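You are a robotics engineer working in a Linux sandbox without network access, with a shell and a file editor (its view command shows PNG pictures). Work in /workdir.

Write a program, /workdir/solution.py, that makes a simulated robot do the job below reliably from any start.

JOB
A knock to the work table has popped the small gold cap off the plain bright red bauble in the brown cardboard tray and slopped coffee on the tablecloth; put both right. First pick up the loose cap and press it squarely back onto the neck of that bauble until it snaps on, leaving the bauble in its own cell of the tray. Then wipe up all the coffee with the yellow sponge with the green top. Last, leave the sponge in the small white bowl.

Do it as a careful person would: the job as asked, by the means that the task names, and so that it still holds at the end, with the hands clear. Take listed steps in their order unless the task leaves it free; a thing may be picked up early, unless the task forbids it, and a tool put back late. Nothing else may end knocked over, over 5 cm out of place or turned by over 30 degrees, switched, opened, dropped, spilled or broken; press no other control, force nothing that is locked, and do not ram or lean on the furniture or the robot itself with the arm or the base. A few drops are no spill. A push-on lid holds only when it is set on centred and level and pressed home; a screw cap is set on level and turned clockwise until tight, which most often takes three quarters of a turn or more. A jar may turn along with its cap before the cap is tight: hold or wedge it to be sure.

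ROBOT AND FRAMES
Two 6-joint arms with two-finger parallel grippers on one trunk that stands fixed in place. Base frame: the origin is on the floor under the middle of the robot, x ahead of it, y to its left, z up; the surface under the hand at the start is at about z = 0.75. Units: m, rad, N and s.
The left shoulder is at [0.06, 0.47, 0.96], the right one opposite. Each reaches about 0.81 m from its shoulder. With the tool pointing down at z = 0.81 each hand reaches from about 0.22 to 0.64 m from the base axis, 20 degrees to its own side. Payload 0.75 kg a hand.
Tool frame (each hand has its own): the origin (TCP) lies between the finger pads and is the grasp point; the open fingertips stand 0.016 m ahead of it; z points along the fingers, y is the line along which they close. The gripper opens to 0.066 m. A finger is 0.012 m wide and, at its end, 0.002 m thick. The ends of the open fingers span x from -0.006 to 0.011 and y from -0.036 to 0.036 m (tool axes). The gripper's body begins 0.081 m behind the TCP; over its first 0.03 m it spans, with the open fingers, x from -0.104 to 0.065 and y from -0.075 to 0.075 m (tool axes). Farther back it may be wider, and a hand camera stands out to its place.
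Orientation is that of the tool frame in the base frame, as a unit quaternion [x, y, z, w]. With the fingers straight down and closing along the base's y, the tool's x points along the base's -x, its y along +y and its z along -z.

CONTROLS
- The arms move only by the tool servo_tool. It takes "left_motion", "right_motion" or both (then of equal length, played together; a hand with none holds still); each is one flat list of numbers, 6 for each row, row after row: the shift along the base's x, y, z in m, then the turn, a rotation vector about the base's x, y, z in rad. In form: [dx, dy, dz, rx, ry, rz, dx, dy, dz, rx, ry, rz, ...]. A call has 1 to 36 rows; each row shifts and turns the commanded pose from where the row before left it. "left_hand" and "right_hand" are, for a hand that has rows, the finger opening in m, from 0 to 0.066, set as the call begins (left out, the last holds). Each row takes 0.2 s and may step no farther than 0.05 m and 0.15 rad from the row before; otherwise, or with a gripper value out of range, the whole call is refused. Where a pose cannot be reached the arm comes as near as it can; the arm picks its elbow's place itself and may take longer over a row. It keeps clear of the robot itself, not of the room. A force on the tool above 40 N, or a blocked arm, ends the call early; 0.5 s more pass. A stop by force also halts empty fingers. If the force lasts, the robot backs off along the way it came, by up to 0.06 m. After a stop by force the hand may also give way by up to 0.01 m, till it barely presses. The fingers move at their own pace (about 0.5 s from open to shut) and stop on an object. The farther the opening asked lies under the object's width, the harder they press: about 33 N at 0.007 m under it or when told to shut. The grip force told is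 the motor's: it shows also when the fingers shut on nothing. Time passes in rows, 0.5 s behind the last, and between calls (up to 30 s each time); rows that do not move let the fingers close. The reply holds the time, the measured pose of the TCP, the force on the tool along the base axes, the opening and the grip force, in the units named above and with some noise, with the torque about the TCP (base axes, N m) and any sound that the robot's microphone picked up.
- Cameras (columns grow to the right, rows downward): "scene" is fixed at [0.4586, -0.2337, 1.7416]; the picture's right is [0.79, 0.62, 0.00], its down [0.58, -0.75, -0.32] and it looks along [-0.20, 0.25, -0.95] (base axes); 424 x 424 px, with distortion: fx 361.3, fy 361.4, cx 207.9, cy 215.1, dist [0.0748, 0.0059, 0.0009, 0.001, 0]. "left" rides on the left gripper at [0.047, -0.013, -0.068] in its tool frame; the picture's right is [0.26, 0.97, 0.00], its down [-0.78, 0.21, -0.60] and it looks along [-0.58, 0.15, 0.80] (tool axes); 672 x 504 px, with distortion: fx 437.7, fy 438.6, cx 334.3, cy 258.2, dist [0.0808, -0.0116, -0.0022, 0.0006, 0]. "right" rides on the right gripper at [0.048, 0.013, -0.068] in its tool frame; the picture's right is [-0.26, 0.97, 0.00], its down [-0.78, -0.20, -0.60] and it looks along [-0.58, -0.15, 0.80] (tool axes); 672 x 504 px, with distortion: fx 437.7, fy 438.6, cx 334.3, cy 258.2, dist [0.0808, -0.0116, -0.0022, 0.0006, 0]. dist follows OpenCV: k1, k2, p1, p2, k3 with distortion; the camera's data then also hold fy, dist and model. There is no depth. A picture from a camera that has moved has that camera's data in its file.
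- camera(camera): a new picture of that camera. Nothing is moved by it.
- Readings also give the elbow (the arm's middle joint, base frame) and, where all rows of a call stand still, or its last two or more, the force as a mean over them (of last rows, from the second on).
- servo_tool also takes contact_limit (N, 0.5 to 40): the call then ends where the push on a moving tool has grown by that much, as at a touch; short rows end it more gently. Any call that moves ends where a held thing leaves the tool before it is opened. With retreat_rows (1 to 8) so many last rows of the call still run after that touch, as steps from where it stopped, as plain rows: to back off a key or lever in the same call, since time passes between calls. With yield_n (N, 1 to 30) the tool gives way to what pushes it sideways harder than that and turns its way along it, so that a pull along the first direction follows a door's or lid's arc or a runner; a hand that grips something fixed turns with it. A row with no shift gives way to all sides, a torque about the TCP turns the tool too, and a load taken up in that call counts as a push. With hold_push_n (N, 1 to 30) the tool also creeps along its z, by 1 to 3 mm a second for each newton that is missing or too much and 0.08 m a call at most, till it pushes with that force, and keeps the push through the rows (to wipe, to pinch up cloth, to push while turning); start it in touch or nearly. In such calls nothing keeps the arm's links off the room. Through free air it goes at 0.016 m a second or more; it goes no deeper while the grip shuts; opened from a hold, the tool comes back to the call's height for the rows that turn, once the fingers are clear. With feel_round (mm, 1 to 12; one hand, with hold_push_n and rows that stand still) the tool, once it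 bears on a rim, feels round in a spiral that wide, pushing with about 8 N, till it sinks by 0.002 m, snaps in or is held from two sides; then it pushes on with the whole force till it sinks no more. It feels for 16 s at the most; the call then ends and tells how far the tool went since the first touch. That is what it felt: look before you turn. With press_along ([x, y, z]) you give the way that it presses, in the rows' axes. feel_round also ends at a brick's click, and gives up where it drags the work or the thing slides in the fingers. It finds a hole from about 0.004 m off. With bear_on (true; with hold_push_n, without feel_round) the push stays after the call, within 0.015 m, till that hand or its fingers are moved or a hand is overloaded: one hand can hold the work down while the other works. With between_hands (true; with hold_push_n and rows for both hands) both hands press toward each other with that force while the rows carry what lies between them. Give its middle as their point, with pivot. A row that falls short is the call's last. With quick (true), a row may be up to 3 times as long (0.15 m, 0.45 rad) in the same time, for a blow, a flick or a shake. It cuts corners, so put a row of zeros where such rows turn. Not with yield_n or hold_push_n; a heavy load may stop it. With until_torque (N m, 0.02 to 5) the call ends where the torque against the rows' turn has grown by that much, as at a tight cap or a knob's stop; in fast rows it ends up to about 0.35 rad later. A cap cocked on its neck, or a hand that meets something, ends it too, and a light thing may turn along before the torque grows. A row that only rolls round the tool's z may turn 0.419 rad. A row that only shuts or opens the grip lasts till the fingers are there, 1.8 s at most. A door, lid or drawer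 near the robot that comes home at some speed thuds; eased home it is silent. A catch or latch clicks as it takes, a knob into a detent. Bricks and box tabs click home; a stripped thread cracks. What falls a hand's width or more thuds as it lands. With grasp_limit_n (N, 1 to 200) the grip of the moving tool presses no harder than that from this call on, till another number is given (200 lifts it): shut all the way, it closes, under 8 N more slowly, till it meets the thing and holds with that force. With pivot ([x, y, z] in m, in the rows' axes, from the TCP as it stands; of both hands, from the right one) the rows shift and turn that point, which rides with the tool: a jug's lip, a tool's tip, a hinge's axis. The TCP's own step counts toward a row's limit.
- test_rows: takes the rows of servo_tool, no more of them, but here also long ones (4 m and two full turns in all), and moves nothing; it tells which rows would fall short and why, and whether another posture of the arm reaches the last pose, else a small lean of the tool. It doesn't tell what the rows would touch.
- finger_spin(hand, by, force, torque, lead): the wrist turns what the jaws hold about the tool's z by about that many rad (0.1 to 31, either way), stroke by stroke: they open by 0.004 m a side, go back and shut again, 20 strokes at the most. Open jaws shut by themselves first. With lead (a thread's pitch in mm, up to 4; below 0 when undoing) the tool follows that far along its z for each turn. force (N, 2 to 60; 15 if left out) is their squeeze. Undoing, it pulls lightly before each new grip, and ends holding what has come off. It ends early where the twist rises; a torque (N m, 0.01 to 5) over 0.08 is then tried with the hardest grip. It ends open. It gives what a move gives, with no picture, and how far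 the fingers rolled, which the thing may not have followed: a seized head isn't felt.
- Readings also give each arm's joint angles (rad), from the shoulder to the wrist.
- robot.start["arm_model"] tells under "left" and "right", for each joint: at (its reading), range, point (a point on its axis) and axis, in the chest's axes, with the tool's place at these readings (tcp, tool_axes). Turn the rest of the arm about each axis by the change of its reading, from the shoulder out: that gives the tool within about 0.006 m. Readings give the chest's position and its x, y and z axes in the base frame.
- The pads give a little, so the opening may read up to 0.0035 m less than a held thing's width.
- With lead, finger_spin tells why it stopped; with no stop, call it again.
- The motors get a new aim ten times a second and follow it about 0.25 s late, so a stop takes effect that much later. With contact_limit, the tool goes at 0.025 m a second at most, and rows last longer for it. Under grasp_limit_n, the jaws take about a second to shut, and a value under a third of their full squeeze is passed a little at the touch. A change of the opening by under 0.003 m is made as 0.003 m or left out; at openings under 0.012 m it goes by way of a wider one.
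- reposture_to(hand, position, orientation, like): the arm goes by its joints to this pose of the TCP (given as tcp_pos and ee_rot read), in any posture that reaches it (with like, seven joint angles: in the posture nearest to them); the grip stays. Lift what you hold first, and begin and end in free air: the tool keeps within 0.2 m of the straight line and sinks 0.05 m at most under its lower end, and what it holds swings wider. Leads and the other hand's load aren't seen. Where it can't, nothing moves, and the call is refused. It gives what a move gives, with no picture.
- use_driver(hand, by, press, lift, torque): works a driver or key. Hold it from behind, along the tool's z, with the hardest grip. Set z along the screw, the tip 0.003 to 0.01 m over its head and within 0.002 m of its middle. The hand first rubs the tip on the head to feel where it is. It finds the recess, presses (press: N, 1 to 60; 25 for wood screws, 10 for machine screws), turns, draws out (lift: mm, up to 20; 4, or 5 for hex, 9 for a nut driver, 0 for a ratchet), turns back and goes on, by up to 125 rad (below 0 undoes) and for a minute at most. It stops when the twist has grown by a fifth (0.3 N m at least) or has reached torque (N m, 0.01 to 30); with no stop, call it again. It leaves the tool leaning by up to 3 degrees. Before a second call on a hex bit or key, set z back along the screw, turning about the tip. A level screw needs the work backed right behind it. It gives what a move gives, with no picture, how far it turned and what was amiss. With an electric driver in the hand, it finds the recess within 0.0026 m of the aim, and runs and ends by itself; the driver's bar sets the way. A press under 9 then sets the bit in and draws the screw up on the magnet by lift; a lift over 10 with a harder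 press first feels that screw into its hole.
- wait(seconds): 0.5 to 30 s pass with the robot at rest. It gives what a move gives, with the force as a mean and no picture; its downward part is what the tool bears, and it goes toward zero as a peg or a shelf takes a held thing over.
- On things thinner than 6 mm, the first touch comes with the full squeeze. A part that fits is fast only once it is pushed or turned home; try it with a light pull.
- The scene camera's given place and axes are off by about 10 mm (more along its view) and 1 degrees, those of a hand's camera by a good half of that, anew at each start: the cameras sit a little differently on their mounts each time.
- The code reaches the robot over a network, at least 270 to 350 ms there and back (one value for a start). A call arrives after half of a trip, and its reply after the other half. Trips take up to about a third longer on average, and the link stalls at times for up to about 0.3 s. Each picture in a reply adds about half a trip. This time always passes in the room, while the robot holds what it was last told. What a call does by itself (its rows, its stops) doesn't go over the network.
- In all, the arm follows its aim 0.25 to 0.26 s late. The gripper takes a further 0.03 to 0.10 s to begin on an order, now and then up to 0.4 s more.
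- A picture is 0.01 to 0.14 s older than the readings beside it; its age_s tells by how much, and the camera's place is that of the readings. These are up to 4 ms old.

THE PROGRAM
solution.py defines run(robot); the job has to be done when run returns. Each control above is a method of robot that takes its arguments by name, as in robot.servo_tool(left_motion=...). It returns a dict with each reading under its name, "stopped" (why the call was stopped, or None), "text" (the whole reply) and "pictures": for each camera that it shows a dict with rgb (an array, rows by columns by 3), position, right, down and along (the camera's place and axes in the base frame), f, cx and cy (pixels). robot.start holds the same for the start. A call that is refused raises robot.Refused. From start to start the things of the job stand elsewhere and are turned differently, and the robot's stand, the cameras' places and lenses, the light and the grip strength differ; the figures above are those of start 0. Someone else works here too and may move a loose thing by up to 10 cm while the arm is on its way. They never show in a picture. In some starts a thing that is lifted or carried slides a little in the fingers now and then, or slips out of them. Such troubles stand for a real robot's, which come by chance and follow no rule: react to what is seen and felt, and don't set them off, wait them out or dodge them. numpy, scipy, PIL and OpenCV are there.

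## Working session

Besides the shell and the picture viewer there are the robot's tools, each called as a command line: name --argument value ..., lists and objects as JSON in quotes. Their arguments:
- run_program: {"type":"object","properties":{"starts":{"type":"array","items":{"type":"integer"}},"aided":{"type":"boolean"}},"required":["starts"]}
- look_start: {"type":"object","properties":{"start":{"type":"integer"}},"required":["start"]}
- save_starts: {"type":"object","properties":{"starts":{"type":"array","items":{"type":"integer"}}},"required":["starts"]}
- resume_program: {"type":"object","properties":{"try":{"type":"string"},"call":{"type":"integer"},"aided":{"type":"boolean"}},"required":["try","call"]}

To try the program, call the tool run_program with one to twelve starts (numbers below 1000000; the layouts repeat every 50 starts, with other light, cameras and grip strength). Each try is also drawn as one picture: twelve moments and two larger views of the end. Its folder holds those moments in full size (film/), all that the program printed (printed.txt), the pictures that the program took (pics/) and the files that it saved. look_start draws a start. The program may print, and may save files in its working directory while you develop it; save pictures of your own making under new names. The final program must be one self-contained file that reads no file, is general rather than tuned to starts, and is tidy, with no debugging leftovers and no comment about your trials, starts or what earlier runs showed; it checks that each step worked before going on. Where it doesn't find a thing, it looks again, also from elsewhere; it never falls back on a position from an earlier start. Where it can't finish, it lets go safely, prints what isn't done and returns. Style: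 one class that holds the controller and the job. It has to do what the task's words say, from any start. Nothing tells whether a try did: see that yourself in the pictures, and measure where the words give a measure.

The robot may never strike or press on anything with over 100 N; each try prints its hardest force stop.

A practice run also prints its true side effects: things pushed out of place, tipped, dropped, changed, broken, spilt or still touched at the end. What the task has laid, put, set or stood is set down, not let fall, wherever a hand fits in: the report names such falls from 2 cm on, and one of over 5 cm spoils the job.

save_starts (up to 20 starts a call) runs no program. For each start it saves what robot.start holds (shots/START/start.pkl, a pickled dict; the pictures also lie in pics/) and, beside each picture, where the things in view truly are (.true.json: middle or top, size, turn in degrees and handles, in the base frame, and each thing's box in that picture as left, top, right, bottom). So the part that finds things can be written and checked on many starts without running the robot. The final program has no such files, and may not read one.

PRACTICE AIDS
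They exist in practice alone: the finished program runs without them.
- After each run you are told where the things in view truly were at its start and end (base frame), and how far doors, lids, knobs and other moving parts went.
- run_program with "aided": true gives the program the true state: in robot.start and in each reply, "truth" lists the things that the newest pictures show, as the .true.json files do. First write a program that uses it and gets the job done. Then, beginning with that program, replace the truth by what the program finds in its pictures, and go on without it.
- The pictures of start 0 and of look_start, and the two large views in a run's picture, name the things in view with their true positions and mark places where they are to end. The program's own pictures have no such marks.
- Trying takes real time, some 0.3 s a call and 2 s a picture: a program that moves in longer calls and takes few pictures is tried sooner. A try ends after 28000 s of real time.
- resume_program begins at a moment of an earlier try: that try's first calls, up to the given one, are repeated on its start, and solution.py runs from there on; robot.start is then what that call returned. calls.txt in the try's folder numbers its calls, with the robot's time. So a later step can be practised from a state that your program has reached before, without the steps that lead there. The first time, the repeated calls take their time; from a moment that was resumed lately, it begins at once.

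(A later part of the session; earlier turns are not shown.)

```bash
cd /workdir && cat src/30_close.py src/32_held.py src/34_sponge_fit.py src/38_seek.py
```

```text
    # ------------------------------------------------------ close-up finders

    @staticmethod
    def colours(view, blur=0.7):
        """Red, green and blue with the white cloth as 1, 1, 1."""
        rgb = gaussian_filter(view.rgb.astype(np.float32), (blur, blur, 0))
        pale = rgb[::4, ::4].reshape(-1, 3)
        pale = pale[pale.min(1) > 0.7 * pale.max(1)]
        grey = pale.mean(1)
        pale = pale[grey >= np.percentile(grey, 70)]
        return np.moveaxis(rgb / np.maximum(np.median(pale, axis=0), 1), 2, 0)

    def ball_outline(self, view, centre, count=96):
        way = centre - view.eye
        sine = BALL_RADIUS / np.linalg.norm(way)
        return self.pixels(view, self.ring(centre - way * sine ** 2, way, BALL_RADIUS * np.sqrt(1 - sine ** 2), count))

    def find_ball(self, view, guess, leeway, hidden):
        """The middle of the red bauble: roughly from its red, then from its pale outline."""
        red, green, blue = self.colours(view, 0.8)
        redness = (red - green) / (red + green + 0.06)
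        centre = guess
        if leeway:
            blobs = self.blobs((redness > 0.25) & (blue > 0.6 * green) & ~hidden, 400, 7)
            ways = [self.unit(self.rays(view, blob[::7]).mean(0)) for blob in blobs]
            centres = [view.eye + np.linalg.norm(guess - view.eye) * way for way in ways]
            centre = next((place for place in centres if np.linalg.norm(place - guess) < leeway + 0.02), None)
            if centre is None:
                return None
        free = 1.0 - cv2.dilate(hidden.astype(np.uint8), np.ones((7, 7), np.uint8))

        def visible(spots):
            return (self.sample(free, spots) == 1) & self.in_picture(view, spots, 4)

        def fit(spots, start):
            rays = self.rays(view, spots)
            return least_squares(
                lambda point: (np.linalg.norm(np.cross(rays, point - view.eye), axis=1) - BALL_RADIUS) / 0.00015,
                start, loss="cauchy", x_scale=0.001)

        shade = -np.log((red + green) / 2 + 0.08)
        tint = gaussian_filter(np.clip(redness, 0.1, 0.35), 1.5)
        for step, count, gap in ((3.0, 60, 3.5), (1.0, 120, 1.5))[0 if leeway else 1:]:
            outline = self.ball_outline(view, centre, count)
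            normals = self.outward(outline)
            shifts = step * (np.indices((19, 19, 11)).reshape(3, -1).T - [9, 9, 5])
            spots = outline + normals * (shifts[:, :2] @ normals.T + shifts[:, 2:])[..., None]
            rise = self.sample(shade, spots + gap * normals) - self.sample(shade, spots - gap * normals)
            inner = spots - 0.12 * (outline - outline.mean(0))
            fading = self.sample(tint, inner) - self.sample(tint, spots + gap * normals)
            spots = spots[((np.clip(rise, -0.1, 0.25) + 0.6 * fading) * visible(spots)).sum(1).argmax()]
            centre = fit(spots, centre).x
        for reach in (2.0, 1.5):
            outline = self.ball_outline(view, centre, 180)
            spots, steep = self.seek_edges(shade, outline, self.outward(outline), reach)
            keep = visible(spots) & (steep > 0.025)
            if keep.sum() < 40:
                return None
            result = fit(spots[keep], centre)
            centre = result.x
        share = np.sum(np.abs(result.fun) < 2) / len(outline)
        return SimpleNamespace(centre=centre, share=share) if share > 0.25 else None

    def find_neck(self, view, ball, hidden):
        """The way that the open neck points from the bauble's middle.

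        Its far rim shows dark against the bauble's pale sheen, its near rim red against the black bore.
        """
        red, green, blue = self.colours(view, 0.7)
        free = 1.0 - cv2.dilate(hidden.astype(np.uint8), np.ones((5, 5), np.uint8))
        toward = np.arctan2(*(view.eye - ball)[1::-1])
        arcs = []
        for image, radius, middle, span, floor in (((green + blue) / 2, NECK_RADIUS, toward + np.pi, 1.65, 0.05),
                                                   (red, BORE_RADIUS, toward, 1.2, 0.15)):
            angle = middle + np.linspace(-span, span, 36)
            arcs.append((image, radius * np.c_[np.cos(angle), np.sin(angle), 0 * angle], floor))

        def rim(leans, spokes):
            turns = self.turn(np.cross(UP, np.c_[leans, np.zeros(len(leans))]))
            return self.pixels(view, ball + (spokes + NECK_RISE * UP) @ turns.transpose(0, 2, 1))

        leans = (np.indices((51, 51)).reshape(2, -1).T - 25) * 0.015
        score = np.zeros(len(leans))
        for image, spokes, floor in arcs:
            inner, outer = rim(leans, 0.88 * spokes), rim(leans, 1.12 * spokes)
            rise = np.log((self.sample(image, outer) + floor) / (self.sample(image, inner) + floor))
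            score += np.sum(np.clip(rise, -0.3, 0.6) * self.sample(free, outer), axis=1)
        lean = leans[score.argmax()]
        for reach in (2.0, 1.5):
            found = []
            for image, spokes, floor in arcs:
                outline = rim([lean], spokes)[0]
                normals = self.unit(rim([lean], 1.1 * spokes)[0] - outline)
                spots, steep = self.seek_edges(image, outline, normals, reach)
                keep = (steep > 0.15 * floor) & (self.sample(free, spots) == 1) & self.in_picture(view, spots, 2)
                found.append((spokes[keep], spots[keep], normals[keep]))
            if min(len(part[0]) for part in found) < 10:
                return None
            spokes, spots, normals = (np.vstack(part) for part in zip(*found))
            fit = least_squares(lambda x: np.sum((rim([x], spokes)[0] - spots) * normals, axis=1), lean,
                                loss="soft_l1", f_scale=0.3, x_scale=0.02)
            lean = fit.x
        share = np.sum(np.abs(fit.fun) < 0.7) / 72
        return SimpleNamespace(axis=self.turn(np.cross(UP, [*lean, 0])) @ UP, share=share) if share > 0.3 else None

    def find_crown(self, view, ball, hidden):
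        """The way from the bauble's middle to a cap that sits on it: a gold disc with no gold around it."""
        red, green, blue = self.colours(view, 1.0)
        gold = np.clip((green - blue) / (red + 0.08), 0.05, 0.3) * (green > 0.55 * red) * ~hidden
        disc = np.vstack([self.ring(NOWHERE, UP, radius, 24) for radius in (0.003, 0.006, 0.0078, 0.0086)])
        rings = [disc, np.vstack([self.ring(NOWHERE, UP, radius, 36) for radius in (0.0100, 0.0108)])]
        lean = np.zeros(2)
        for step in (0.04, 0.006):
            leans = lean + (np.indices((33, 33)).reshape(2, -1).T - 16) * step
            turns = self.turn(np.cross(UP, np.c_[leans, np.zeros(len(leans))]))
            places = [ball + (points + CROWN_RISE * UP) @ turns.swapaxes(1, 2) for points in rings]
            inner, outer = (self.sample(gold, self.pixels(view, points)) for points in places)
            score = inner.mean(1) - outer.mean(1)
            lean = leans[score.argmax()]
        return SimpleNamespace(axis=turns[score.argmax()] @ UP) if score.max() > 0.12 else None

    def gold_blobs(self, view, least):
        red, green, blue = self.colours(view)
        gold = ((red + green) / 2 - blue > 0.27 * red + 0.03) & (green > 0.62 * red) & (green < 1.08 * red)
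        return self.blobs(gold, least, 5)

    def blob_as_ball(self, view, blob, radius):
        """The middle of a roundish thing of a known radius, and how round it looks."""
        hull = cv2.convexHull(blob.astype(np.float32))[:, 0]
        rays = self.rays(view, hull)
        facing = self.swing(UP, rays.mean(0))
        flat = rays @ facing
        flat = (flat[:, :2] / flat[:, 2:] * 1000).astype(np.float32)
        moments = cv2.moments(flat)
        area = max(moments["m00"], 1e-6)
        ray = self.unit(facing @ [moments["m10"] / area, moments["m01"] / area, 1000])
        sides = cv2.minAreaRect(flat)[1]
        return view.eye + ray * radius * 1000 / np.sqrt(area / np.pi), min(sides) / max(max(sides), 1e-6)

    def find_cap(self, view, guess, leeway):
        """The line of sight to the middle of the cap that is nearest to a guess, if one is near enough."""
        sights = []
        for blob in self.gold_blobs(view, 120):
            centre, roundness = self.blob_as_ball(view, blob, CAP_RADIUS)
            sight, distance = self.unit(centre - view.eye), np.linalg.norm(guess - view.eye)
            if roundness > 0.55 and 0.6 < np.linalg.norm(centre - view.eye) / distance < 1.3:
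                sights.append((np.linalg.norm(np.cross(sight, guess - view.eye)), sight))
        miss, sight = min(sights, key=lambda item: item[0], default=(np.inf, None))
        return sight if miss < leeway else None

    def cap_mask(self, view, held):
        """The pixels that the cap in the fingers may hide."""
        foot = view.tcp + view.tool @ (TIP + held)
        points = np.vstack([self.ring(foot + rise * UP, UP, PETAL_RADIUS + 0.001) for rise in (-PETAL_DROP, 0.012)])
        mask = np.zeros(view.rgb.shape[:2], np.uint8)
        cv2.fillConvexPoly(mask, cv2.convexHull(np.round(self.pixels(view, points)).astype(np.int32)), 1)
        return mask > 0

    def find_held(self, view, held, way):
        """The middle of the cap's foot in the tool frame, from its near edge against the red bauble.

        One picture can't tell a shift along the line of sight, so the cap is sought along one way.
        """
        red, green, _ = self.colours(view, 0.6)
        redness = np.clip((red - green) / (red + green + 0.04), 0.15, 0.5)
        free = 1.0 - self.finger_mask(view, 2)
        angle = np.linspace(-1.0, 1.0, 60)
        spokes = np.c_[np.cos(angle), np.sin(angle), np.zeros(len(angle))]

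        def arc(shift, radius=PETAL_RADIUS):
            points = TIP + held + PETAL_DROP * UP + np.multiply.outer(shift, way)[..., None, :] + radius * spokes
            return self.pixels(view, view.tcp + points @ view.tool.T)

        shifts = np.arange(-0.008, 0.008, 0.0002)
        inner, outer = arc(shifts, PETAL_RADIUS - 0.0008), arc(shifts, PETAL_RADIUS + 0.0008)
        rise = (self.sample(redness, outer) - self.sample(redness, inner)) * self.sample(free, outer)
        shift = shifts[rise.sum(1).argmax()]
        for _ in range(2):
            normals = self.unit(arc(shift, PETAL_RADIUS + 0.0005) - arc(shift))
            spots, steep = self.seek_edges(redness, arc(shift), normals, 4.5)
            keep = (steep > 0.05) & (self.sample(free, spots + 3 * normals) == 1)
            if keep.sum() < 20:
                return None
            shift = least_squares(lambda x: np.sum((arc(x[0]) - spots) * normals, axis=1)[keep], [shift],
                                  loss="soft_l1", f_scale=2.0, x_scale=0.001).x[0]
        return held + shift * np.asarray(way)

    def sits_as_before(self, view, first):
        """Whether the cap's top looks as it did in an earlier picture; its gleam changes as soon as it cocks."""
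        column, row = np.round(self.pixels(first, first.tcp + first.tool @ (TIP - 0.008 * UP))).astype(int)
        crops = [gaussian_filter(np.float32(picture.rgb[row - half:row + half, column - half:column + half, 1]), 1.5)
                 for picture, half in ((view, 23), (first, 20))]
        return cv2.matchTemplate(*crops, cv2.TM_CCOEFF_NORMED).max() > 0.68

    def find_sponge(self, view, guess):
        """The middle and the axes of the sponge's top, fitted to as much of its outline as shows."""
        hidden = self.finger_mask(view)
        spot = self.pixels(view, guess.centre)
        parts = self.blobs(self.is_green(*self.colours(view, 1.2)) & ~hidden, 1500, 7)
        if not parts:
            return None
        top = np.zeros(hidden.shape, np.uint8)
        top[tuple(min(parts, key=lambda part: np.linalg.norm(part - spot, axis=1).min()).astype(int).T[::-1])] = 1
        outline = max(cv2.findContours(top, cv2.RETR_EXTERNAL, cv2.CHAIN_APPROX_NONE)[0], key=len)[::3, 0] * 1.0
        clear = self.sample(gaussian_filter(hidden * 1.0, 3), outline) < 0.01
        rays = self.rays(view, outline)[clear & self.in_picture(view, outline, 4)]
        level = self.facing(guess.way) @ DOWNWARD

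        def misfit(change):
            centre, axes = guess.centre + change[:3], self.turn(change[3:]) @ level
            points = view.eye + rays * ((centre - view.eye) @ axes[:, 2] / (rays @ axes[:, 2]))[:, None]
            beyond = np.abs((points - centre) @ axes)[:, :2] - np.array(SPONGE[:2]) / 2 + SPONGE_CORNER
            gap = np.linalg.norm(np.maximum(beyond, 0), axis=1) + np.minimum(beyond.max(1), 0) - SPONGE_CORNER
            return np.r_[gap / 0.0003, change[3:5] / 0.2]

        if len(rays) < 60:
            return None
        fits = []
        for tilt in (0, -0.6, 0.6):
            fit = SimpleNamespace(x=np.r_[NOWHERE, tilt * level[:, 1]])
            for loss in ("soft_l1", "cauchy"):
                fit = least_squares(misfit, fit.x, loss=loss, x_scale=[0.001] * 3 + [0.02] * 3)
            centre, axes = guess.centre + fit.x[:3], self.turn(fit.x[3:]) @ level
            faces_camera = (view.eye - centre) @ axes[:, 2] > 0.02
            if faces_camera and np.linalg.norm(fit.x[:3]) < 0.07 and np.mean(np.abs(fit.fun) < 3) > 0.6:
                fits.append(SimpleNamespace(centre=centre, way=axes[:, 0], up=axes[:, 2], cost=fit.cost))
        return min(fits, key=lambda fit: fit.cost, default=None)

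    def dents(self, view, top):
        """How deeply each finger bends the outline of the sponge's top, on the tool's -y and +y side."""
        along, across = np.arange(-0.030, 0.0301, 0.002), np.arange(0.018, 0.042, 0.0002)
        spine = top + along[:, None, None] * view.tool[:, 0]
        light = np.log(gaussian_filter(view.rgb[..., 0] + 5.0, 1.0))
        fingers = self.finger_mask(view) * 1.0
        depths = np.zeros(2)
        for finger, side in enumerate((-1, 1)):
            spots = self.pixels(view, spine + side * across[:, None] * view.tool[:, 1])
            slope = np.gradient(self.sample(light, spots), axis=1)
            peak = (slope > np.maximum(0.5 * slope.max(1, keepdims=True), 0.1)).argmax(1)
            edge = spots[np.arange(len(along)), peak]
            shows = (peak > 0) & self.in_picture(view, edge, 3) & (self.sample(fingers, edge) == 0)
            ends, near = shows & (np.abs(along) > 0.019), shows & (np.abs(along) < 0.015)
            if ends.sum() >= 4 and near.any():
                line = np.polyval(np.polyfit(along[ends], across[peak][ends], 1), along)
                depths[finger] = np.mean((line - across[peak])[near])
        return depths

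    def find_rim(self, view, guess):
        """The middle of the thin bright ring that the bowl's rim makes, seen from close by."""
        grey = gaussian_filter(view.rgb[..., 1] * 1.0, 1.5)
        ridge = np.clip(grey - gaussian_filter(grey, 5), -4, 4) * ~self.finger_mask(view)
        places = guess + (np.indices((37, 37, 15)).reshape(3, -1).T - [18, 18, 7]) * [0.001, 0.001, 0.002]
        spots = self.pixels(view, places[:, None] + self.ring(NOWHERE, UP, BOWL_RADIUS - 0.0008, 90))
        scores = np.mean(self.sample(ridge, spots) * self.in_picture(view, spots), axis=1)
        return SimpleNamespace(centre=places[scores.argmax()], score=scores.max())

    def rim_beneath(self, view, centre):
        """Whether the short arc of the rim that shows beside a held sponge lies where it is expected."""
        red, green, blue = self.colours(view, 1.2)
        hidden = self.finger_mask(view) | (gaussian_filter(self.is_green(red, green, blue) * 1.0, 2) > 0.02)
        spots = np.array([self.pixels(view, self.ring(centre, UP, BOWL_RADIUS + gap, 180)) for gap in (-0.004, 0.004)])
        shows = np.all(self.in_picture(view, spots) & (self.sample(hidden * 1.0, spots) == 0), axis=0)
        inside, outside = self.sample(green, spots)[:, shows]
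        return np.sum((inside > 0.25) & (outside > 1.1 * inside)) > 0.85 * max(shows.sum(), 8)

    # ------------------------------------------------------------ searching

    def clearance(self, plan, free):
        """How far each place on a plan is from all that is not free."""
        return cv2.distanceTransform(np.uint8(np.pad(free, 1)), cv2.DIST_L2, 5)[1:-1, 1:-1] * plan.step

    def survey(self):
        """A picture from the scene camera with both arms out of its way; it also renews the map of the table."""
        for hand in self.arms:
            self.stand_aside(hand)
        view = self.look("scene")
        if not any(arm.laden for arm in self.arms.values()):
            self.table = self.plan(view, TABLE_Z)
            for bowl in self.spot_bowl(view)[:1]:
                self.table.cloth &= np.linalg.norm((self.table.points - bowl.centre)[..., :2], axis=-1) > BOWL_RADIUS
        return view

    def bare_spot(self, near, room):
        """The nearest place on the cloth with that much room around it."""
        clear = self.clearance(self.table, self.table.cloth)
        places = self.table.points[clear >= min(room, clear.max())]
        return places[np.linalg.norm(places - near, axis=1).argmin()]

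    def stand_aside(self, hand):
        """Take a hand to its own side; a laden one stays low above bare cloth."""
        side = np.sign(self.arms[hand].points[1, 1])
        place, axes = np.array([0.25, 0.5 * side, 1.03]), DOWNWARD
        if self.arms[hand].laden:
            place = np.r_[self.bare_spot([0.25, 0.5 * side, TABLE_Z], 0.08)[:2], TRAVEL_Z]
        if np.linalg.norm(self.pose(hand)[0] - place) > 0.03:
            self.travel(hand, place, axes)

    def set_down(self, hand, near):
        """Put what a hand holds on the bare cloth; gives the place."""
        room, hold = (0.05, 0.001) if hand == "left" else (0.07, SPONGE_HOLD + 0.008)
        place = self.bare_spot(near, room)
        self.travel(hand, place + (hold + 0.02) * UP)
        self.move(hand, place + (hold + 0.006) * UP, DOWNWARD)
        self.dip(hand, NOWHERE, TABLE_Z + hold - 0.003, rest=False)
        if hand == "left":
            self.let_go(hand, 0.035)
        else:
            self.leave_sponge(hand, TABLE_Z + SPONGE[2])
        self.move(hand, place + 0.06 * UP, step=0.012)
        return place

    def look_down_at(self, hand, place, height=0.15, back=0.0):
        """A picture from above, with the place in the gap between the fingers; wide things need a step back."""
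        outward = self.unit(self.outreach(hand, place)) if hand == "right" else AHEAD
        tip = np.r_[place[:2], TABLE_Z + height] - (0.01 + 0.1 * height + back) * outward
        self.travel(hand, self.within(hand, tip, 0.56), self.facing(outward))
        view = self.look(hand)
        self.learn_mount(hand, view)
        self.learn_lean(hand, view)
        return view

    def facing(self, way):
        """The tool's axes with the fingers down and the camera looking along a level way."""
        return self.turn(np.arctan2(way[1], way[0]) * UP) @ DOWNWARD

    def guesses(self, hand, spot):
        """Where a thing seems to be: by the scene camera, twice, and then by the hand's own from several places."""
        for _ in range(2):
            yield from spot(self.survey())[:2]
        for x, y in OUTLOOKS:
            place = np.array([x, y * np.sign(self.arms[hand].points[1, 1]), TABLE_Z])
            yield from spot(self.look_down_at(hand, place, 0.22))[:1]

    def locate(self, hand, spot, name, guess=None, back=0.0):
        """Bring a hand above a thing; gives the picture from there and the thing's patch in it."""
        known = [] if guess is None else [guess]
        for place in chain(known, (patch.centre for patch in self.guesses(hand, spot))):
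            for _ in range(3):
                view = self.look_down_at(hand, place, back=back)
                near = [patch for patch in spot(view) if np.linalg.norm((patch.centre - place)[:2]) < 0.15]
                if not near:
                    break
                if np.linalg.norm((near[0].centre - place)[:2]) < 0.03:
                    return view, near[0]
                place = near[0].centre
        raise RuntimeError(f"the {name} was not found")
```

```bash
cd /workdir && cat src/40_cap.py
```

```text
    # -------------------------------------------------------------- the cap

    def cap_bauble(self):
        baubles = self.spot_bauble(self.survey())
        self.ball = baubles[0].centre if baubles else self.locate("left", self.spot_bauble, "red bauble")[1].centre
        axis = None
        for _ in range(16):
            if axis is None:
                self.snapped = False
                held = self.take_cap("left")
                if held is None or not self.set_cap_on(held):
                    continue
            elif axis[2] < np.cos(0.3):
                self.set_upright(axis, NECK_RISE)
            else:
                self.press_from_above(axis)
            axis = self.cap_on_neck()
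            if self.snapped and (axis is None or axis[2] >= np.cos(0.3)):
                return
        if not self.snapped:
            raise RuntimeError("the cap did not snap on")

    def take_cap(self, hand):
        """Pick the cap off the cloth; gives the middle of its foot in the tool frame, from the fingertips."""
        self.grip(hand, OPEN)
        view, patch = self.locate(hand, self.spot_cap, "cap", self.cap)
        self.cap = None
        foot = self.cap_on_cloth(view, patch.centre * [1, 1, 0] + TABLE_Z * UP, 0.03)
        if foot is None:
            return None
        self.move(hand, foot + 0.04 * UP, DOWNWARD, **{hand + "_hand": 0.04})
        view = self.look(hand)
        self.learn_mount(hand, view)
        foot = self.cap_on_cloth(view, foot, 0.015)
        if foot is None:
            return None
        self.settle(hand, foot + 0.025 * UP, DOWNWARD, 0.003, 4)
        self.move(hand, foot + 0.008 * UP, DOWNWARD)
        self.dip(hand, NOWHERE, foot[2] - 0.006, rest=False)
        foot[2] = self.pose(hand)[0][2]
        self.dip(hand, NOWHERE, foot[2] + 0.006)
        self.move(hand, foot + 0.010 * UP, DOWNWARD)
        foot = self.cap_on_cloth(self.look(hand), foot, 0.008)
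        if foot is None:
            return None
        self.settle(hand, foot + 0.002 * UP, DOWNWARD, 0.001, 6)
        self.grip(hand, 0, 200)
        if not self.has_cap(hand):
            self.grip(hand, 0.04)
            return None
        self.arms[hand].laden = True
        tip, axes = self.pose(hand)
        return axes.T @ (foot + 0.001 * UP - tip) * [1, 0, 1]

    def cap_on_cloth(self, view, foot, leeway):
        sight = self.find_cap(view, foot + 0.004 * UP, leeway)
        return None if sight is None else view.eye + sight * (foot[2] + 0.004 - view.eye[2]) / sight[2] - 0.004 * UP

    def has_cap(self, hand):
        return 0.012 < self.opening(hand) < 0.0175

    def see_ball(self, held=None):
        """Look at the bauble from where the hand is and note its middle; None if it doesn't show."""
        view = self.look("left")
        view.hidden = self.finger_mask(view) | (held is not None and self.cap_mask(view, held))
        ball = self.find_ball(view, self.ball, 0, view.hidden) or self.find_ball(view, self.ball, 0.015, view.hidden)
        if ball is None:
            return None
        self.ball = ball.centre
        return view

    def come_over_ball(self, held):
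        view, patch = self.locate("left", self.spot_bauble, "red bauble", self.ball)
        self.ball = patch.centre
        self.move("left", self.ball + 0.09 * UP, DOWNWARD)
        view = self.look("left")
        hidden = self.finger_mask(view) | (held is not None and self.cap_mask(view, held))
        self.learn_lean("left", view)
        ball = self.find_ball(view, self.ball, 0.02, hidden)
        if ball:
            self.ball = ball.centre

    def set_cap_on(self, held):
        """Try the cap on the neck with light touches till it sinks, press it, and let go.

        If the cap has cocked in the fingers or the neck leans, the cap goes back on the cloth; that gives False.
        """
        hand, axis, axes, lost, first, deep = "left", UP, DOWNWARD, True, None, 0.0025
        for _ in range(12):
            if lost and self.has_cap(hand):
                self.come_over_ball(held)
            lost = True
            if not self.has_cap(hand):
                self.let_go(hand, 0.03)
                return True
            self.move(hand, self.ball + NECK_RISE * axis + [0.006, 0, 0.040] - axes @ held, axes)
            view = self.see_ball(held)
            neck = view and self.find_neck(view, self.ball, view.hidden)
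            if not neck:
                continue
            first = first or view
            if not self.sits_as_before(view, first) or (view is not first and neck.axis[2] < np.cos(0.07)):
                break
            axis, axes = neck.axis, self.swing(UP, UP + neck.axis) @ DOWNWARD
            self.move(hand, self.ball + NECK_RISE * axis + [0.001, -0.0007, 0.005] - axes @ held, axes)
            view = self.see_ball(held)
            seen = view and self.find_held(view, held, AHEAD)
            if seen is None:
                continue
            held, mouth, lost = seen, self.ball + NECK_RISE * axis + next(self.aims), False
            depth = self.touch_neck(held, mouth, axes, deep)
            if depth > deep:
                for force in (6, 10, 13):
                    if self.snapped or self.sunk(held, mouth) > deep + 0.003 or not self.press(hand, force * UP):
                        break
                self.press(hand, NOWHERE)
                self.let_go(hand, 0.03)
                return True
            deep = min(deep, max(depth + 0.0023, 0.001))
            self.dip(hand, held, mouth[2] + 0.005)
        self.cap = self.set_down(hand, self.ball - 0.1 * AHEAD)
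        self.right_bare_neck()
        return False

    def right_bare_neck(self):
        """The cap hardly takes on a leaning neck, so the empty fingers set it upright."""
        for height in (0.075, 0.07, 0.085, 0.075):
            self.travel("left", self.ball + height * UP + 0.006 * AHEAD)
            view = self.see_ball()
            neck = view and self.find_neck(view, self.ball, view.hidden)
            if neck and neck.axis[2] > np.cos(0.05):
                return
            if neck:
                self.set_upright(neck.axis, NECK_RISE - 0.0025)

    def touch_neck(self, held, mouth, axes, deep):
        """Lower the cap with a few newtons, and once more where it is nearly deep; gives how far it sank."""
        self.line_up(held, mouth, axes)
        lever = self.point("left", held)[1][2, 1]
        reach = np.clip(6.0 * lever ** 2 / STIFFNESS[1], 0.004, 0.006)
        self.dip("left", held, mouth[2] - reach, rest=False)
        if -0.0012 < self.sunk(held, mouth) - deep < 0.0002:
            self.dip("left", held, mouth[2] - reach - 0.002, rest=False)
        return self.sunk(held, mouth)

    def sunk(self, held, mouth):
        return mouth[2] - self.point("left", held)[0][2]

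    def line_up(self, held, mouth, axes):
        """Nudge the base joint and the wrist till a dip of the shoulder would land the cap on the mouth."""
        for _ in range(8):
            angles = self.joints("left")
            foot, jacobian = self.point("left", held)
            slant = jacobian[:, 1] / jacobian[2, 1]
            landing = (jacobian - np.outer(slant, jacobian[2]))[:2, [0, 4]]
            change = np.zeros(6)
            change[[0, 4]] = np.linalg.solve(landing, (mouth - foot + slant * (foot - mouth)[2])[:2])
            size = np.abs(change) * np.linalg.norm(jacobian, axis=0)
            if size.max() > 0.003 or not 0.0015 < (foot - mouth)[2] < 0.008:
                self.move("left", mouth + 0.004 * slant - axes @ held, axes)
            elif size.max() > 0.0003:
                change[size <= 0.0003] = 0
                self.steer("left", [angles + change / 2, angles + change])
            else:
                break

    def along(self, axis):
        """The tool's axes for fingers that point down a leaning axis, as far as there is room."""
        lean = self.turn_of(self.swing(UP, axis))
        return self.turn(self.unit(lean) * min(np.linalg.norm(lean), 0.38)) @ DOWNWARD

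    def cap_on_neck(self):
        """The way from the bauble's middle to the cap on it; None if the neck is bare."""
        axis, axes = None, DOWNWARD
        for height in (0.07, 0.075, 0.09):
            self.travel("left", self.ball - height * axes[:, 2], axes)
            view = self.see_ball()
            crown = view and self.find_crown(view, self.ball, view.hidden)
            if crown:
                axis, before, axes = crown.axis, axes, self.along(crown.axis)
                if axes[:, 2] @ before[:, 2] > np.cos(0.12):
                    break
        return axis

    def press_from_above(self, axis):
        """Straddle the cap's loop, so that the fingertips bear on its shoulders, and push it home."""
        hand, axes = "left", self.along(axis)
        top = self.ball + (NECK_RISE - 0.0035 + CAP_HEIGHT) * axis
        for _ in range(4):
            self.move(hand, top + 0.015 * axis, axes, left_hand=0.024)
            self.line_up(NOWHERE, top + 0.0005 * AHEAD, axes)
            for _ in range(3):
                if self.sunk(NOWHERE, top) < -0.002:
                    self.dip(hand, NOWHERE, top[2] + 0.0012, learn=True)
            if self.grip(hand, 0.009) < 0.012:
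                self.dip(hand, NOWHERE, top[2] - 0.002, rest=False)
                through_foot = self.unit(top - self.ball + BALL_RADIUS * UP)
                for force in (8, 13, 17, 21, 25):
                    strayed = np.linalg.norm(self.pose(hand)[0] - top) > 0.005
                    if self.snapped or strayed or not self.press(hand, force * through_foot):
                        break
                self.press(hand, NOWHERE)
                self.dip(hand, NOWHERE, self.pose(hand)[0][2] + 0.002)
                self.grip(hand, 0.024)
                return
            top += max(0.0007 - self.sunk(NOWHERE, top), 0) * axis
            self.grip(hand, 0.024)

    def set_upright(self, axis, rise):
        """Take a leaning bauble by its cap or its neck, that far from its middle, and turn it about the middle."""
        hand, axes = "left", self.along(axis)
        hold = self.ball + rise * axis
        self.move(hand, hold - 0.02 * axes[:, 2], axes, left_hand=0.026)
        self.settle(hand, hold, axes, 0.0015)
        if self.grip(hand, 0, 15) > 0.008:
            tip, axes = self.pose(hand)
            turns = self.turn(np.outer(np.linspace(0.1, 1, 10), self.turn_of(self.swing(axis, UP))))
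            self.follow(hand, [(self.ball + turn @ (tip - self.ball) - 0.001 * UP, turn @ axes) for turn in turns])
        self.grip(hand, 0.026)
```

```bash
cd /workdir && cat src/50_sponge.py; cat devbase.py devall.py devx.py; cat lg.sh; cat t_dset.py
```

```text
    # ----------------------------------------------- the coffee and the sponge

    def wipe_up(self):
        """Wipe till the scene camera shows no stain; the bowl is measured first, while the hand can still see."""
        hand = "right"
        self.free_hand("left")
        coffee = self.locate(hand, self.spot_coffee, "coffee", back=0.025)[1]
        fix, view = self.arms[hand].fix, self.survey()
        shift = self.scene_shift(self.spot_coffee(view), coffee.centre)
        home = [bowl.centre + shift for bowl in self.spot_bowl(view)]
        self.find_bowl(hand)
        spill, wiped = coffee.points, False
        for _ in range(9):
            view = self.survey()
            self.follow_bowl(view)
            if self.gaps(self.bowl.centre, spill) < BOWL_LEEWAY:
                self.set_bowl_aside(hand, spill, home[0] if home else self.bowl.centre)
                continue
            spill = np.vstack([spill] + [patch.points + shift for patch in self.spot_coffee(view)
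                                         if self.gaps(patch.centre + shift, spill) < 0.01])
            stains = [stain.points + shift for stain in self.spot_stains(view, spill - shift)]
            if wiped and not stains:
                return
            self.take_sponge(hand)
            self.arms[hand].fix = fix
            self.wipe(hand, np.vstack(stains) if wiped else spill, spill, shift)
            wiped = self.has_sponge(hand)
        raise RuntimeError("stains remain")

    def stow_sponge(self):
        hand = "right"
        for _ in range(5):
            if self.bowl is None:
                self.find_bowl(hand)
            self.take_sponge(hand)
            seat = self.carry_to_bowl(hand)
            if seat is None:
                self.bowl = None
            elif self.has_sponge(hand):
                self.put_sponge(hand, *seat)
                if self.tuck_in(hand) and self.bowl_is_filled():
                    return
        raise RuntimeError("it would not stay there")

    def scene_shift(self, patches, place):
        """How far a place that a hand has found lies from where the scene camera shows it."""
        shifts = [place - patch.centre for patch in patches if np.linalg.norm(place - patch.centre) < 0.07]
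        return shifts[0] if shifts else NOWHERE

    def free_hand(self, hand):
        """Set down whatever a hand holds; gives its place, or None."""
        place = None
        if self.arms[hand].laden and self.now[hand + "_grip_force"] > 3:
            place = self.set_down(hand, self.pose(hand)[0])
        self.let_go(hand)
        return place

    def take_sponge(self, hand):
        """Grip the sponge across its width, low down, so that its underside stays flat."""
        arm = self.arms[hand]
        if arm.laden and self.has_sponge(hand):
            return
        guess = self.free_hand(hand)
        for _ in range(5):
            view, patch = self.locate(hand, self.spot_sponge, "sponge", guess)
            guess, sponge = patch.centre, self.find_sponge(view, patch)
            if self.lies_level(sponge) and self.straddle(hand, sponge):
                place = self.pose(hand)[0]
                self.grip(hand, SQUEEZE, 200)
                self.grip(hand, SQUEEZE)
                arm.laden = True
                self.move(hand, place + 0.04 * UP, step=0.012)
                if self.has_sponge(hand):
                    table = self.table
                    near = np.linalg.norm(table.points - place, axis=-1) < 0.1
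                    table.cloth |= self.widened(table, self.is_green(table.red, table.green, table.blue) & near, 0.012)
                    return
                self.move(hand, place + 0.008 * UP, step=0.012)
                self.leave_sponge(hand, sponge.centre[2])
        raise RuntimeError("the sponge could not be picked up")

    def leave_sponge(self, hand, height):
        """Open and rise above the sponge's top; if it comes along on a finger, strip it off with the other one."""
        place, axes = self.pose(hand)
        top = np.r_[place[:2], height]
        for attempt in range(6):
            self.let_go(hand)
            self.move(hand, top + 0.024 * UP, axes, 0.006, learn=False)
            view = self.look(hand)
            tips = TIP + np.outer([-1, 1], [0, OPEN / 2 - 0.0015, 0]) - [0, 0, 0.002]
            spots = self.pixels(view, view.tcp + tips @ view.tool.T)
            if self.sample(self.is_sponge(*self.colours(view, 2)) * 1.0, spots).max() < 0.5:
                return
            self.move(hand, top + 0.005 * UP, axes, 0.006, learn=False)
            self.grip(hand, 0.042)
            self.move(hand, top - (0.004 + 0.002 * attempt) * UP, axes, 0.006, learn=False)
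        raise RuntimeError("the sponge clings to the fingers")

    def across_sponge(self, sponge, ahead):
        """The tool's axes for fingers that point at the sponge's top and close across its width."""
        return self.swing(UP, sponge.up) @ self.facing(sponge.way * np.sign(sponge.way @ ahead))

    def straddle(self, hand, sponge):
        """Ease the open fingers down the sponge's sides; it barely fits, so a finger that dents it starts again."""
        axes = self.across_sponge(sponge, self.outreach(hand, sponge.centre))
        self.settle(hand, sponge.centre + 0.04 * sponge.up, axes, 0.003, 3)
        aside = 0.0
        for _ in range(6):
            for rise in (0.012, 0.004):
                sponge = self.find_sponge(self.look(hand), sponge)
                if not self.lies_level(sponge):
                    return False
                axes = self.across_sponge(sponge, -axes[:, 0])
                middle = sponge.centre + aside * axes[:, 1]
                for _ in range(6):
                    self.move(hand, middle + rise * sponge.up, axes)
                    if abs((self.pose(hand)[0] - middle) @ axes[:, 1]) < 0.1 * rise:
                        break
            for depth, step in ((0.008, 0.003), (SPONGE[2] - SPONGE_HOLD, 0.005)):
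                self.move(hand, middle - depth * sponge.up, axes, step, learn=False)
                dented = self.dents(self.look(hand), middle) > 0.0004
                if dented.any():
                    break
            else:
                return True
            aside += 0.0005 * (dented @ [-1, 1])
            self.leave_sponge(hand, middle[2])
        return False

    def has_sponge(self, hand):
        """Whether the green top, and no yellow side, shows before and behind the fingers, as when it is held flat."""
        view = self.look(hand)
        colours, hidden = self.colours(view, 2), self.finger_mask(view)

        def share(mask, xs, ys):
            points = [(TIP[0] + x, y, TIP[2] + SPONGE_HOLD - SPONGE[2]) for x in xs for y in ys]
            return self.sample(mask * 1.0, self.pixels(view, view.tcp + np.array(points) @ view.tool.T)).mean()

        green = self.is_green(*colours)
        ends = [share(green, end * np.array([0.012, 0.02, 0.028]), (-0.01, 0, 0.01)) for end in (-1, 1)]
        sides = share(self.is_yellow(*colours) & ~hidden, np.linspace(-0.02, 0.02, 21), np.linspace(-0.02, 0.02, 21))
        return min(ends) > 0.7 and sides < 0.02

    @staticmethod
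    def gaps(places, points):
        """The level distance from each place to the nearest of some points."""
        return cKDTree(np.reshape(points, (-1, 3))[:, :2]).query(places[..., :2])[0]

    @staticmethod
    def filled_in(stops, step):
        """The straight ways from stop to stop, as places that lie at most a step apart."""
        return np.vstack([np.linspace(start, goal, 2 + int(np.linalg.norm(goal - start) / step))[1:]
                          for start, goal in zip(stops, stops[1:])])

    def strokes(self, hand, wet, spill, shift):
        """The way to face and a round of places, so that the sponge covers what is wet and touches nothing."""
        table = self.table
        places = table.points + shift
        bare = binary_closing(table.cloth | (self.gaps(places, spill) < 0.016), np.ones((5, 5)))
        free = np.uint8(~self.widened(table, ~bare | (self.gaps(places, self.bowl.centre) < BOWL_RADIUS), 0.007))
        within_reach = np.linalg.norm(self.outreach(hand, places), axis=-1) < REACH
        cells = (np.indices((61, 61, 1)).transpose(1, 2, 3, 0)[:, :, 0] - [30, 30, 0]) * table.step
        middle, plans = wet.mean(0), []
        for angle in np.radians([0, 15, -15, 30, -30, 45, -45, 60, -60, 75, -75, 90]):
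            frame = self.turn(angle * UP) @ self.facing(self.outreach(hand, middle)) @ DOWNWARD
            footprint = np.uint8(np.all(np.abs(cells @ frame) <= np.array(SPONGE) / 2, axis=-1))
            allowed = places[(cv2.erode(free, footprint) > 0) & within_reach]
            if not len(allowed):
                continue
            low, high = (wet @ frame).min(0) - [0, 0.004, 0], (wet @ frame).max(0) + [0, 0.004, 0]
            near, far = sorted((min(low[0] + 0.028, high[0]), max(high[0] - 0.028, low[0])))
            corners = [(near, low[1]), (near, high[1]), (far, high[1]), (far, low[1]), (near, low[1])]
            wanted = self.filled_in(np.c_[corners, [TABLE_Z] * 5] @ frame.T, 0.009)
            misses, nearest = cKDTree(allowed).query(wanted)
            lap = allowed[nearest]
            if np.linalg.norm(lap - np.roll(lap, 1, 0), axis=1).max() < 0.025:
                offsets = np.abs((wet[:, None] - lap) @ frame) - np.array(SPONGE) / 2
                missed = np.maximum(offsets[..., :2].max(2).min(1) + 0.008, 0)
                plans.append((misses.mean() + 3 * missed.max() + 0.003 * abs(angle), frame[:, 0], lap))
        if not plans:
            raise RuntimeError("there is no room to wipe")
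        return min(plans, key=lambda plan: plan[0])[1:]

    def wipe(self, hand, wet, spill, shift):
        """Rub round over the wet places, twice one way and twice the other."""
        way, places = self.strokes(hand, wet, spill, shift)
        axes, places = self.facing(way), places + (SPONGE_HOLD - 0.004) * UP
        self.travel(hand, places[0] + 0.03 * UP, axes)
        self.move(hand, places[0] + 0.012 * UP, axes)
        for lap in (places, places, places[::-1], places[::-1]):
            stops = self.filled_in([self.pose(hand)[0], *lap, lap[0]], 0.012)
            if not self.follow(hand, [(stop, axes) for stop in stops], learn=False, rest=False):
                break
        self.move(hand, self.pose(hand)[0] + 0.04 * UP, step=0.012)

    # ------------------------------------------------------------- the bowl

    def find_bowl(self, hand, guess=None):
        """Measure the bowl from the very posture in which the sponge will be left, for the readings change with it."""
        self.free_hand(hand)
        for _ in range(5):
            guess = self.locate(hand, self.spot_bowl, "bowl", guess, 0.015)[1].centre
            self.bowl = SimpleNamespace(centre=guess, fix=self.arms[hand].fix, measured=True)
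            for _ in range(2):
                self.hover_over_bowl(hand)
                rim = self.find_rim(self.look(hand), self.bowl.centre)
                self.bowl.centre = rim.centre
            if rim.score > 1.15:
                break
        self.bowl.shift = self.scene_shift(self.spot_bowl(self.survey()), self.bowl.centre)

    def follow_bowl(self, view):
        """Whether the scene camera shows the empty bowl; if it has been moved, its new place is noted."""
        places = [bowl.centre + self.bowl.shift for bowl in self.spot_bowl(view)]
        if places and self.gaps(self.bowl.centre, places) > 0.008:
            self.bowl.centre, self.bowl.measured = places[0], False
        return bool(places)

    def set_bowl_aside(self, hand, spill, home):
        """Move a bowl that stands in the way of the wiping to a free place, the nearest to where it stood at first."""
        if self.arms[hand].laden or not self.bowl.measured:
            self.find_bowl(hand, self.bowl.centre)
        places = self.table.points + self.bowl.shift
        from_bowl, from_spill = self.gaps(places, self.bowl.centre), self.gaps(places, spill)
        room = self.clearance(self.table, self.table.cloth | (from_bowl < BOWL_RADIUS + 0.025) | (from_spill < 0.03))
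        fits = (room > BOWL_RADIUS + 0.018) & (from_spill > BOWL_LEEWAY + 0.015)
        fits &= np.linalg.norm(self.outreach(hand, places), axis=-1) < REACH - 0.03
        if not fits.any():
            raise RuntimeError("there is no room for the bowl")
        self.shift_bowl(hand, places[fits][self.gaps(places[fits], home).argmin()])

    def shift_bowl(self, hand, goal):
        """Pinch the rim at one side, and carry the bowl just above the cloth."""
        self.arms[hand].fix = self.bowl.fix
        shift = (goal - self.bowl.centre) * [1, 1, 0]
        axes = self.facing(self.outreach(hand, self.bowl.centre + shift / 2))
        hold = self.bowl.centre - (BOWL_RADIUS - 0.003) * axes[:, 1] - 0.010 * UP
        self.travel(hand, hold + 0.05 * UP, axes, **{hand + "_hand": 0.03})
        self.settle(hand, hold + 0.025 * UP, axes, 0.003, 3)
        self.move(hand, hold, axes, 0.008)
        self.grip(hand, 0, 15)
        for stop in (hold + 0.008 * UP, hold + shift + 0.008 * UP, hold + shift):
            self.move(hand, stop, axes, 0.012)
        self.grip(hand, 0.03)
        self.move(hand, hold + shift + 0.04 * UP, axes, 0.012)
        self.find_bowl(hand, self.bowl.centre + shift)

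    def hover_over_bowl(self, hand):
        """Bring the fingertips above the place where they lay the sponge on the rim; gives that place."""
        self.arms[hand].fix = self.bowl.fix
        seat = self.bowl.centre + (SPONGE_HOLD + 0.001) * UP
        axes = self.facing(self.outreach(hand, seat))
        self.travel(hand, seat + 0.04 * UP, axes)
        self.settle(hand, seat + 0.014 * UP, axes, 0.0015, 4)
        return seat, axes

    def carry_to_bowl(self, hand):
        """Bring the sponge over the bowl, wherever that stands by now; None if no camera makes sure of it."""
        for _ in range(2):
            shows = self.follow_bowl(self.survey())
            seat = self.hover_over_bowl(hand)
            if self.rim_beneath(self.look(hand), self.bowl.centre):
                return seat
        return seat if shows and self.bowl.measured else None

    def put_sponge(self, hand, seat, axes):
        """Lay the sponge on the rim, take it anew by the top of one end, and let that end sink into the bowl.

        It is too long to go in level, and the open fingers barely clear it: this way it slides out of them by itself.
        """
        outward = -axes[:, 0]
        self.move(hand, seat, axes, 0.005)
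        self.grip(hand, OPEN)
        self.move(hand, seat - 0.024 * outward + 0.011 * UP, axes, 0.004)
        laid = SimpleNamespace(centre=self.bowl.centre + SPONGE[2] * UP, way=outward)
        seen = self.find_sponge(self.look(hand), laid)
        off = (seen.centre - laid.centre) * [1, 1, 0] if self.lies_level(seen) else NOWHERE
        self.grip(hand, 0.046)
        place = self.pose(hand)[0]
        goal = place + OVERHANG * outward - np.clip(off, -0.012, 0.012)
        self.move(hand, place + 0.008 * UP, axes, 0.005)
        self.settle(hand, goal + 0.008 * UP, axes, 0.002, 3, step=0.008)
        self.move(hand, goal + 0.001 * UP, axes, 0.005)
        self.leave_sponge(hand, laid.centre[2])

    def tuck_in(self, hand):
        """Nudge a sponge that still rests on the rim till one end has sunk; False if it is not on the bowl."""
        for _ in range(5):
            view = self.look_down_at(hand, self.bowl.centre)
            patch = self.sponge_at(view, self.bowl.centre)
            sponge = patch and self.find_sponge(view, patch)
            if patch is None or (self.lies_level(sponge) and sponge.centre[2] < self.bowl.centre[2]):
                return False
            if sponge is None or sponge.up[2] < np.cos(0.5):
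                return True
            self.nudge(hand, sponge)
        return not self.lies_level(sponge)

    def nudge(self, hand, sponge):
        """With shut fingers, push a level sponge farther off the middle, or press down the low end of a tilted one."""
        off = (sponge.centre - self.bowl.centre) * [1, 1, 0]
        way = sponge.way * np.sign(sponge.way @ (off + 0.08 * UP))
        if self.lies_level(sponge):
            end = sponge.centre - (SPONGE[0] / 2 + 0.005) * way - SPONGE[2] / 2 * UP
            start, goal = end - 0.012 * way, end + max(OVERHANG - off @ way, 0.004) * way
            stops = [start + 0.03 * UP, start, goal, start]
        else:
            end = sponge.centre - 0.028 * way
            stops = [end + 0.02 * UP, end, end - 0.015 * UP + 0.004 * way, end]
        axes = self.facing(self.outreach(hand, end))
        self.settle(hand, stops[0], axes, 0.003, 3, **{hand + "_hand": 0.008})
        for stop in stops[1:] + stops[:1]:
            self.move(hand, stop, axes, 0.005)
        self.grip(hand, OPEN)

    def bowl_is_filled(self):
        """Whether the scene camera, too, shows the sponge at the bowl's place, and no empty bowl."""
        view = self.survey()
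        return bool(self.sponge_at(view, self.bowl.centre - self.bowl.shift)) and all(
            bowl.score < 0.7 for bowl in self.spot_bowl(view))

    def sponge_at(self, view, rim):
        plan = self.plan(view, rim[2] + 0.012)
        patches = self.patches(plan, self.is_sponge(plan.red, plan.green, plan.blue), 0.0005, 0.004)
        return next((patch for patch in patches if np.linalg.norm((patch.centre - rim)[:2]) < 0.04), None)

    @staticmethod
    def lies_level(sponge):
        return sponge is not None and sponge.up[2] > np.cos(0.25)

import pickle
np.set_printoptions(linewidth=200,suppress=True,precision=1)
class Dev(Job):
    def __init__(s,robot):
        s.views=[]; s.file=open('log.txt','w')
        for h in ('left','right'):
            if h not in robot.start.setdefault('pictures',{}): robot.start['pictures'][h]=robot.camera(camera=h)['pictures'][h]
        super().__init__(robot)
    def say(s,*a): print('t%.0f'%s.now['time_s'],*a,file=s.file,flush=True)
    def sound(s):
        return ' '.join(l for l in s.now['text'].split('\n') if not l.startswith(('left_','right_','chest','time_s','stops so far')) and 'joints allow' not in l)
    def send(s,hand,aims,**k):
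        r=super().send(hand,aims,**k)
        s.say('   .',hand[0],s.pose(hand)[0]*1e3,'F',np.array(s.now[hand+'_force']),'w %.1f g %.0f'%(s.opening(hand)*1e3,s.now[hand+'_grip_force']),'q',np.round(np.array(s.now[hand+'_joint angles'])[JOINTS]*57.3).astype(int),s.sound(),s.now['stopped'] or '')
        if s.sound(): s.say('!!',s.sound()[:150])
        return r
    def look(s,c):
        r=s.robot.camera(camera=c); s.last_truth=r.get('truth'); v=s.placed(r['pictures'][c],c); v.truth=s.last_truth; s.views.append((c,s.now['time_s'],v))
        T=s.last_truth or []
        near=[(t['name'][:8],t['centre'],t.get('tilt')) for t in T if t['name']=='sponge' or 'baub' in t['name'] and np.linalg.norm(np.array(t['centre'])-s.ball)<.055]
        s.say('  look',len(s.views)-1,c,near[:3] if c!='scene' else ''); return v
    def dump(s):
        for c,t,v in s.views: v.__dict__.pop('hidden',None)
        pickle.dump(s.views,open('views.pkl','wb'))
def brief(x):
    if isinstance(x,np.ndarray): return str(x*1e3) if x.size<4 else '.'
    if isinstance(x,(float,np.floating)): return '%.4g'%x
    if isinstance(x,(list,tuple)): return '('+' '.join(map(brief,x[:4]))+')'
    if isinstance(x,SimpleNamespace): return 'view' if hasattr(x,'rgb') else '{'+' '.join(k+'='+brief(v) for k,v in vars(x).items() if k in('centre','score','share','axis','way','doubt','length','width','up'))+'}'
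    return getattr(x,'__name__',str(x))
def traced(name,before=False):
    f=getattr(Job,name)
    def g(s,*a,**k):
        if before: s.say('>',name,brief(a))
        r=f(s,*a,**k)
        if not before or r is not None: s.say(name,brief(r))
        return r
    g.__name__=name; setattr(Dev,name,g)
for n in 'spot_cap spot_bauble spot_sponge spot_coffee spot_bowl find_vertical find_neck find_held sits_as_before cap_on_neck cap_on_cloth dents straddle spot_stains find_rim scene_shift has_sponge find_sponge rim_beneath'.split():
    if hasattr(Job,n): traced(n)
for n in 'take_cap right_bare_neck set_upright set_down set_cap_on press_from_above press locate take_sponge wipe put_sponge carry_to_bowl tuck_in nudge bowl_is_filled leave_sponge'.split():
    if hasattr(Job,n): traced(n,True)
def _touch(s,held,mouth,axes,deep):
    r=Job.touch_neck(s,held,mouth,axes,deep); off=s.point('left',held)[0]-mouth
    s.say('TOUCH',r>deep,'off',off*1e3,'aim',(mouth-s.ball)*1e3,'held',held*1e3,'F',np.array(s.now['left_force'])); return r
Dev.touch_neck=_touch
def _put(s,hand,*a):
    send=s.send
    def spy(h,aims,**k):
        r=send(h,aims,**k); T=[]
        for c in (h,'scene'):
            s.look(c); T+=s.last_truth or []
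        D={t['name'][-6:]:(np.array(t['centre'])*1e3).round().astype(int).tolist() for t in T if 'bowl' in t['name'] or t['name']=='sponge'}
        s.say('PUT tip',s.pose(h)[0]*1e3,D); return r
    s.say('> put_sponge',s.bowl.centre*1e3)
    if 'truth' in s.robot.start: s.send=spy
    Job.put_sponge(s,hand,*a); s.__dict__.pop('send',None)
Dev.put_sponge=_put
import traceback
def run(robot):
    J=Dev(robot)
    try: drive(J,robot)
    except Exception as e: J.say('CRASH',traceback.format_exc()); print('CRASH',repr(e))
    finally: J.dump()
def drive(J,robot):
    h='left'
    J.lose_aim('left'); J.lose_aim('right')
    J.table=J.plan(J.look('scene'),TABLE_Z); J.arms[h].laden=True
    send=J.send
    def spy(hand,aims,**k):
        r=True
        print('aims',np.round(aims[0][0]*1e3),np.round(aims[-1][0]*1e3),len(aims),'y range',np.round([min(a[0][1] for a in aims)*1e3,max(a[0][1] for a in aims)*1e3]),'z min',round(min(a[0][2] for a in aims)*1e3))
        r=send(hand,aims,**k); print('   at',np.round(J.pose(hand)[0]*1e3),np.round(J.joints(hand)*57.3),J.now['stopped']); return r
    J.send=spy
    p=np.array([0.392,-0.02,.75]); J.bare_spot=lambda near,room:p
    print('reach',np.linalg.norm(J.outreach(h,p)))
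    J.free_hand(h); J.stand_aside(h); J.look('scene')
#!/bin/bash
# lg.sh runprefix [pattern]
pat=${2:-'TOUCH|sits_as_before False|press \(|heard|cap_on_neck|put_cap|press_from|!!|find_neck None|find_held None'}
for d in runs/$1*; do echo "== $d"; grep -v '   \.' $d/log.txt | grep -E "$pat" | sed "s/('sponge'[^)]*)//; s/  */ /g" | cut -c1-150; done
# collects (view, top, old result) for every dents() call in the dev runs, plus start 315
import pickle,re,glob,json,numpy as np,cv2
from job import *
num=lambda s:np.array([float(x) for x in s.split()])
S=[]
for d in sorted(glob.glob('runs/04[5-9]*')+glob.glob('runs/05[0-5]*')):
    try: L=open(d+'/log.txt').read().split('\n'); V=pickle.load(open(d+'/views.pkl','rb'))
    except: continue
    for k,l in enumerate(L):
        m=re.search(r'find_sponge \{centre=\[([^\]]*)\]',l)
        if m: c=num(m.group(1))/1e3
        m=re.search(r' dents \[([^\]]*)\]',l)
        if m: S.append((d[5:].replace('_start',':'),V[int(re.search(r'look (\d+)',L[k-1]).group(1))][2],c,num(m.group(1))))
class R: pass
r=R(); r.start=pickle.load(open('shots/15/start.pkl','rb'))
def pic(n):
    p=json.load(open(f'runs/058_start315/pics/{n}.json')); p['rgb']=cv2.imread(f'runs/058_start315/pics/{n}.png')[...,::-1].copy(); return p
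J=Job(r); a=J.arms['right']
# tool axes at the start are DOWNWARD-like: take mount from the picture itself
import subprocess
r.start=pickle.load(open('shots/315/start.pkl','rb')); J=Job(r); J.now['right_grip_width']=.066
for n in ('117_right','124_right','142_right'):
    v=J.placed(pic(n),'right'); J.learn_mount('right',v); J.learn_lean('right',v)
sp=J.spot_sponge(v)[0]
for n,m in (('149_right','158_right'),('165_right','173_right'),('165_right','175_right')):
    s=J.find_sponge(J.placed(pic(n),'right'),sp); v=J.placed(pic(m),'right'); old=J.dents(v,s.centre)*1e3
    print(m,np.round(s.centre*1e3,1),old); S.append(('315:'+m[:3],v,s.centre,old))
pickle.dump(S,open('tmp/dset.pkl','wb')); print(len(S))
```

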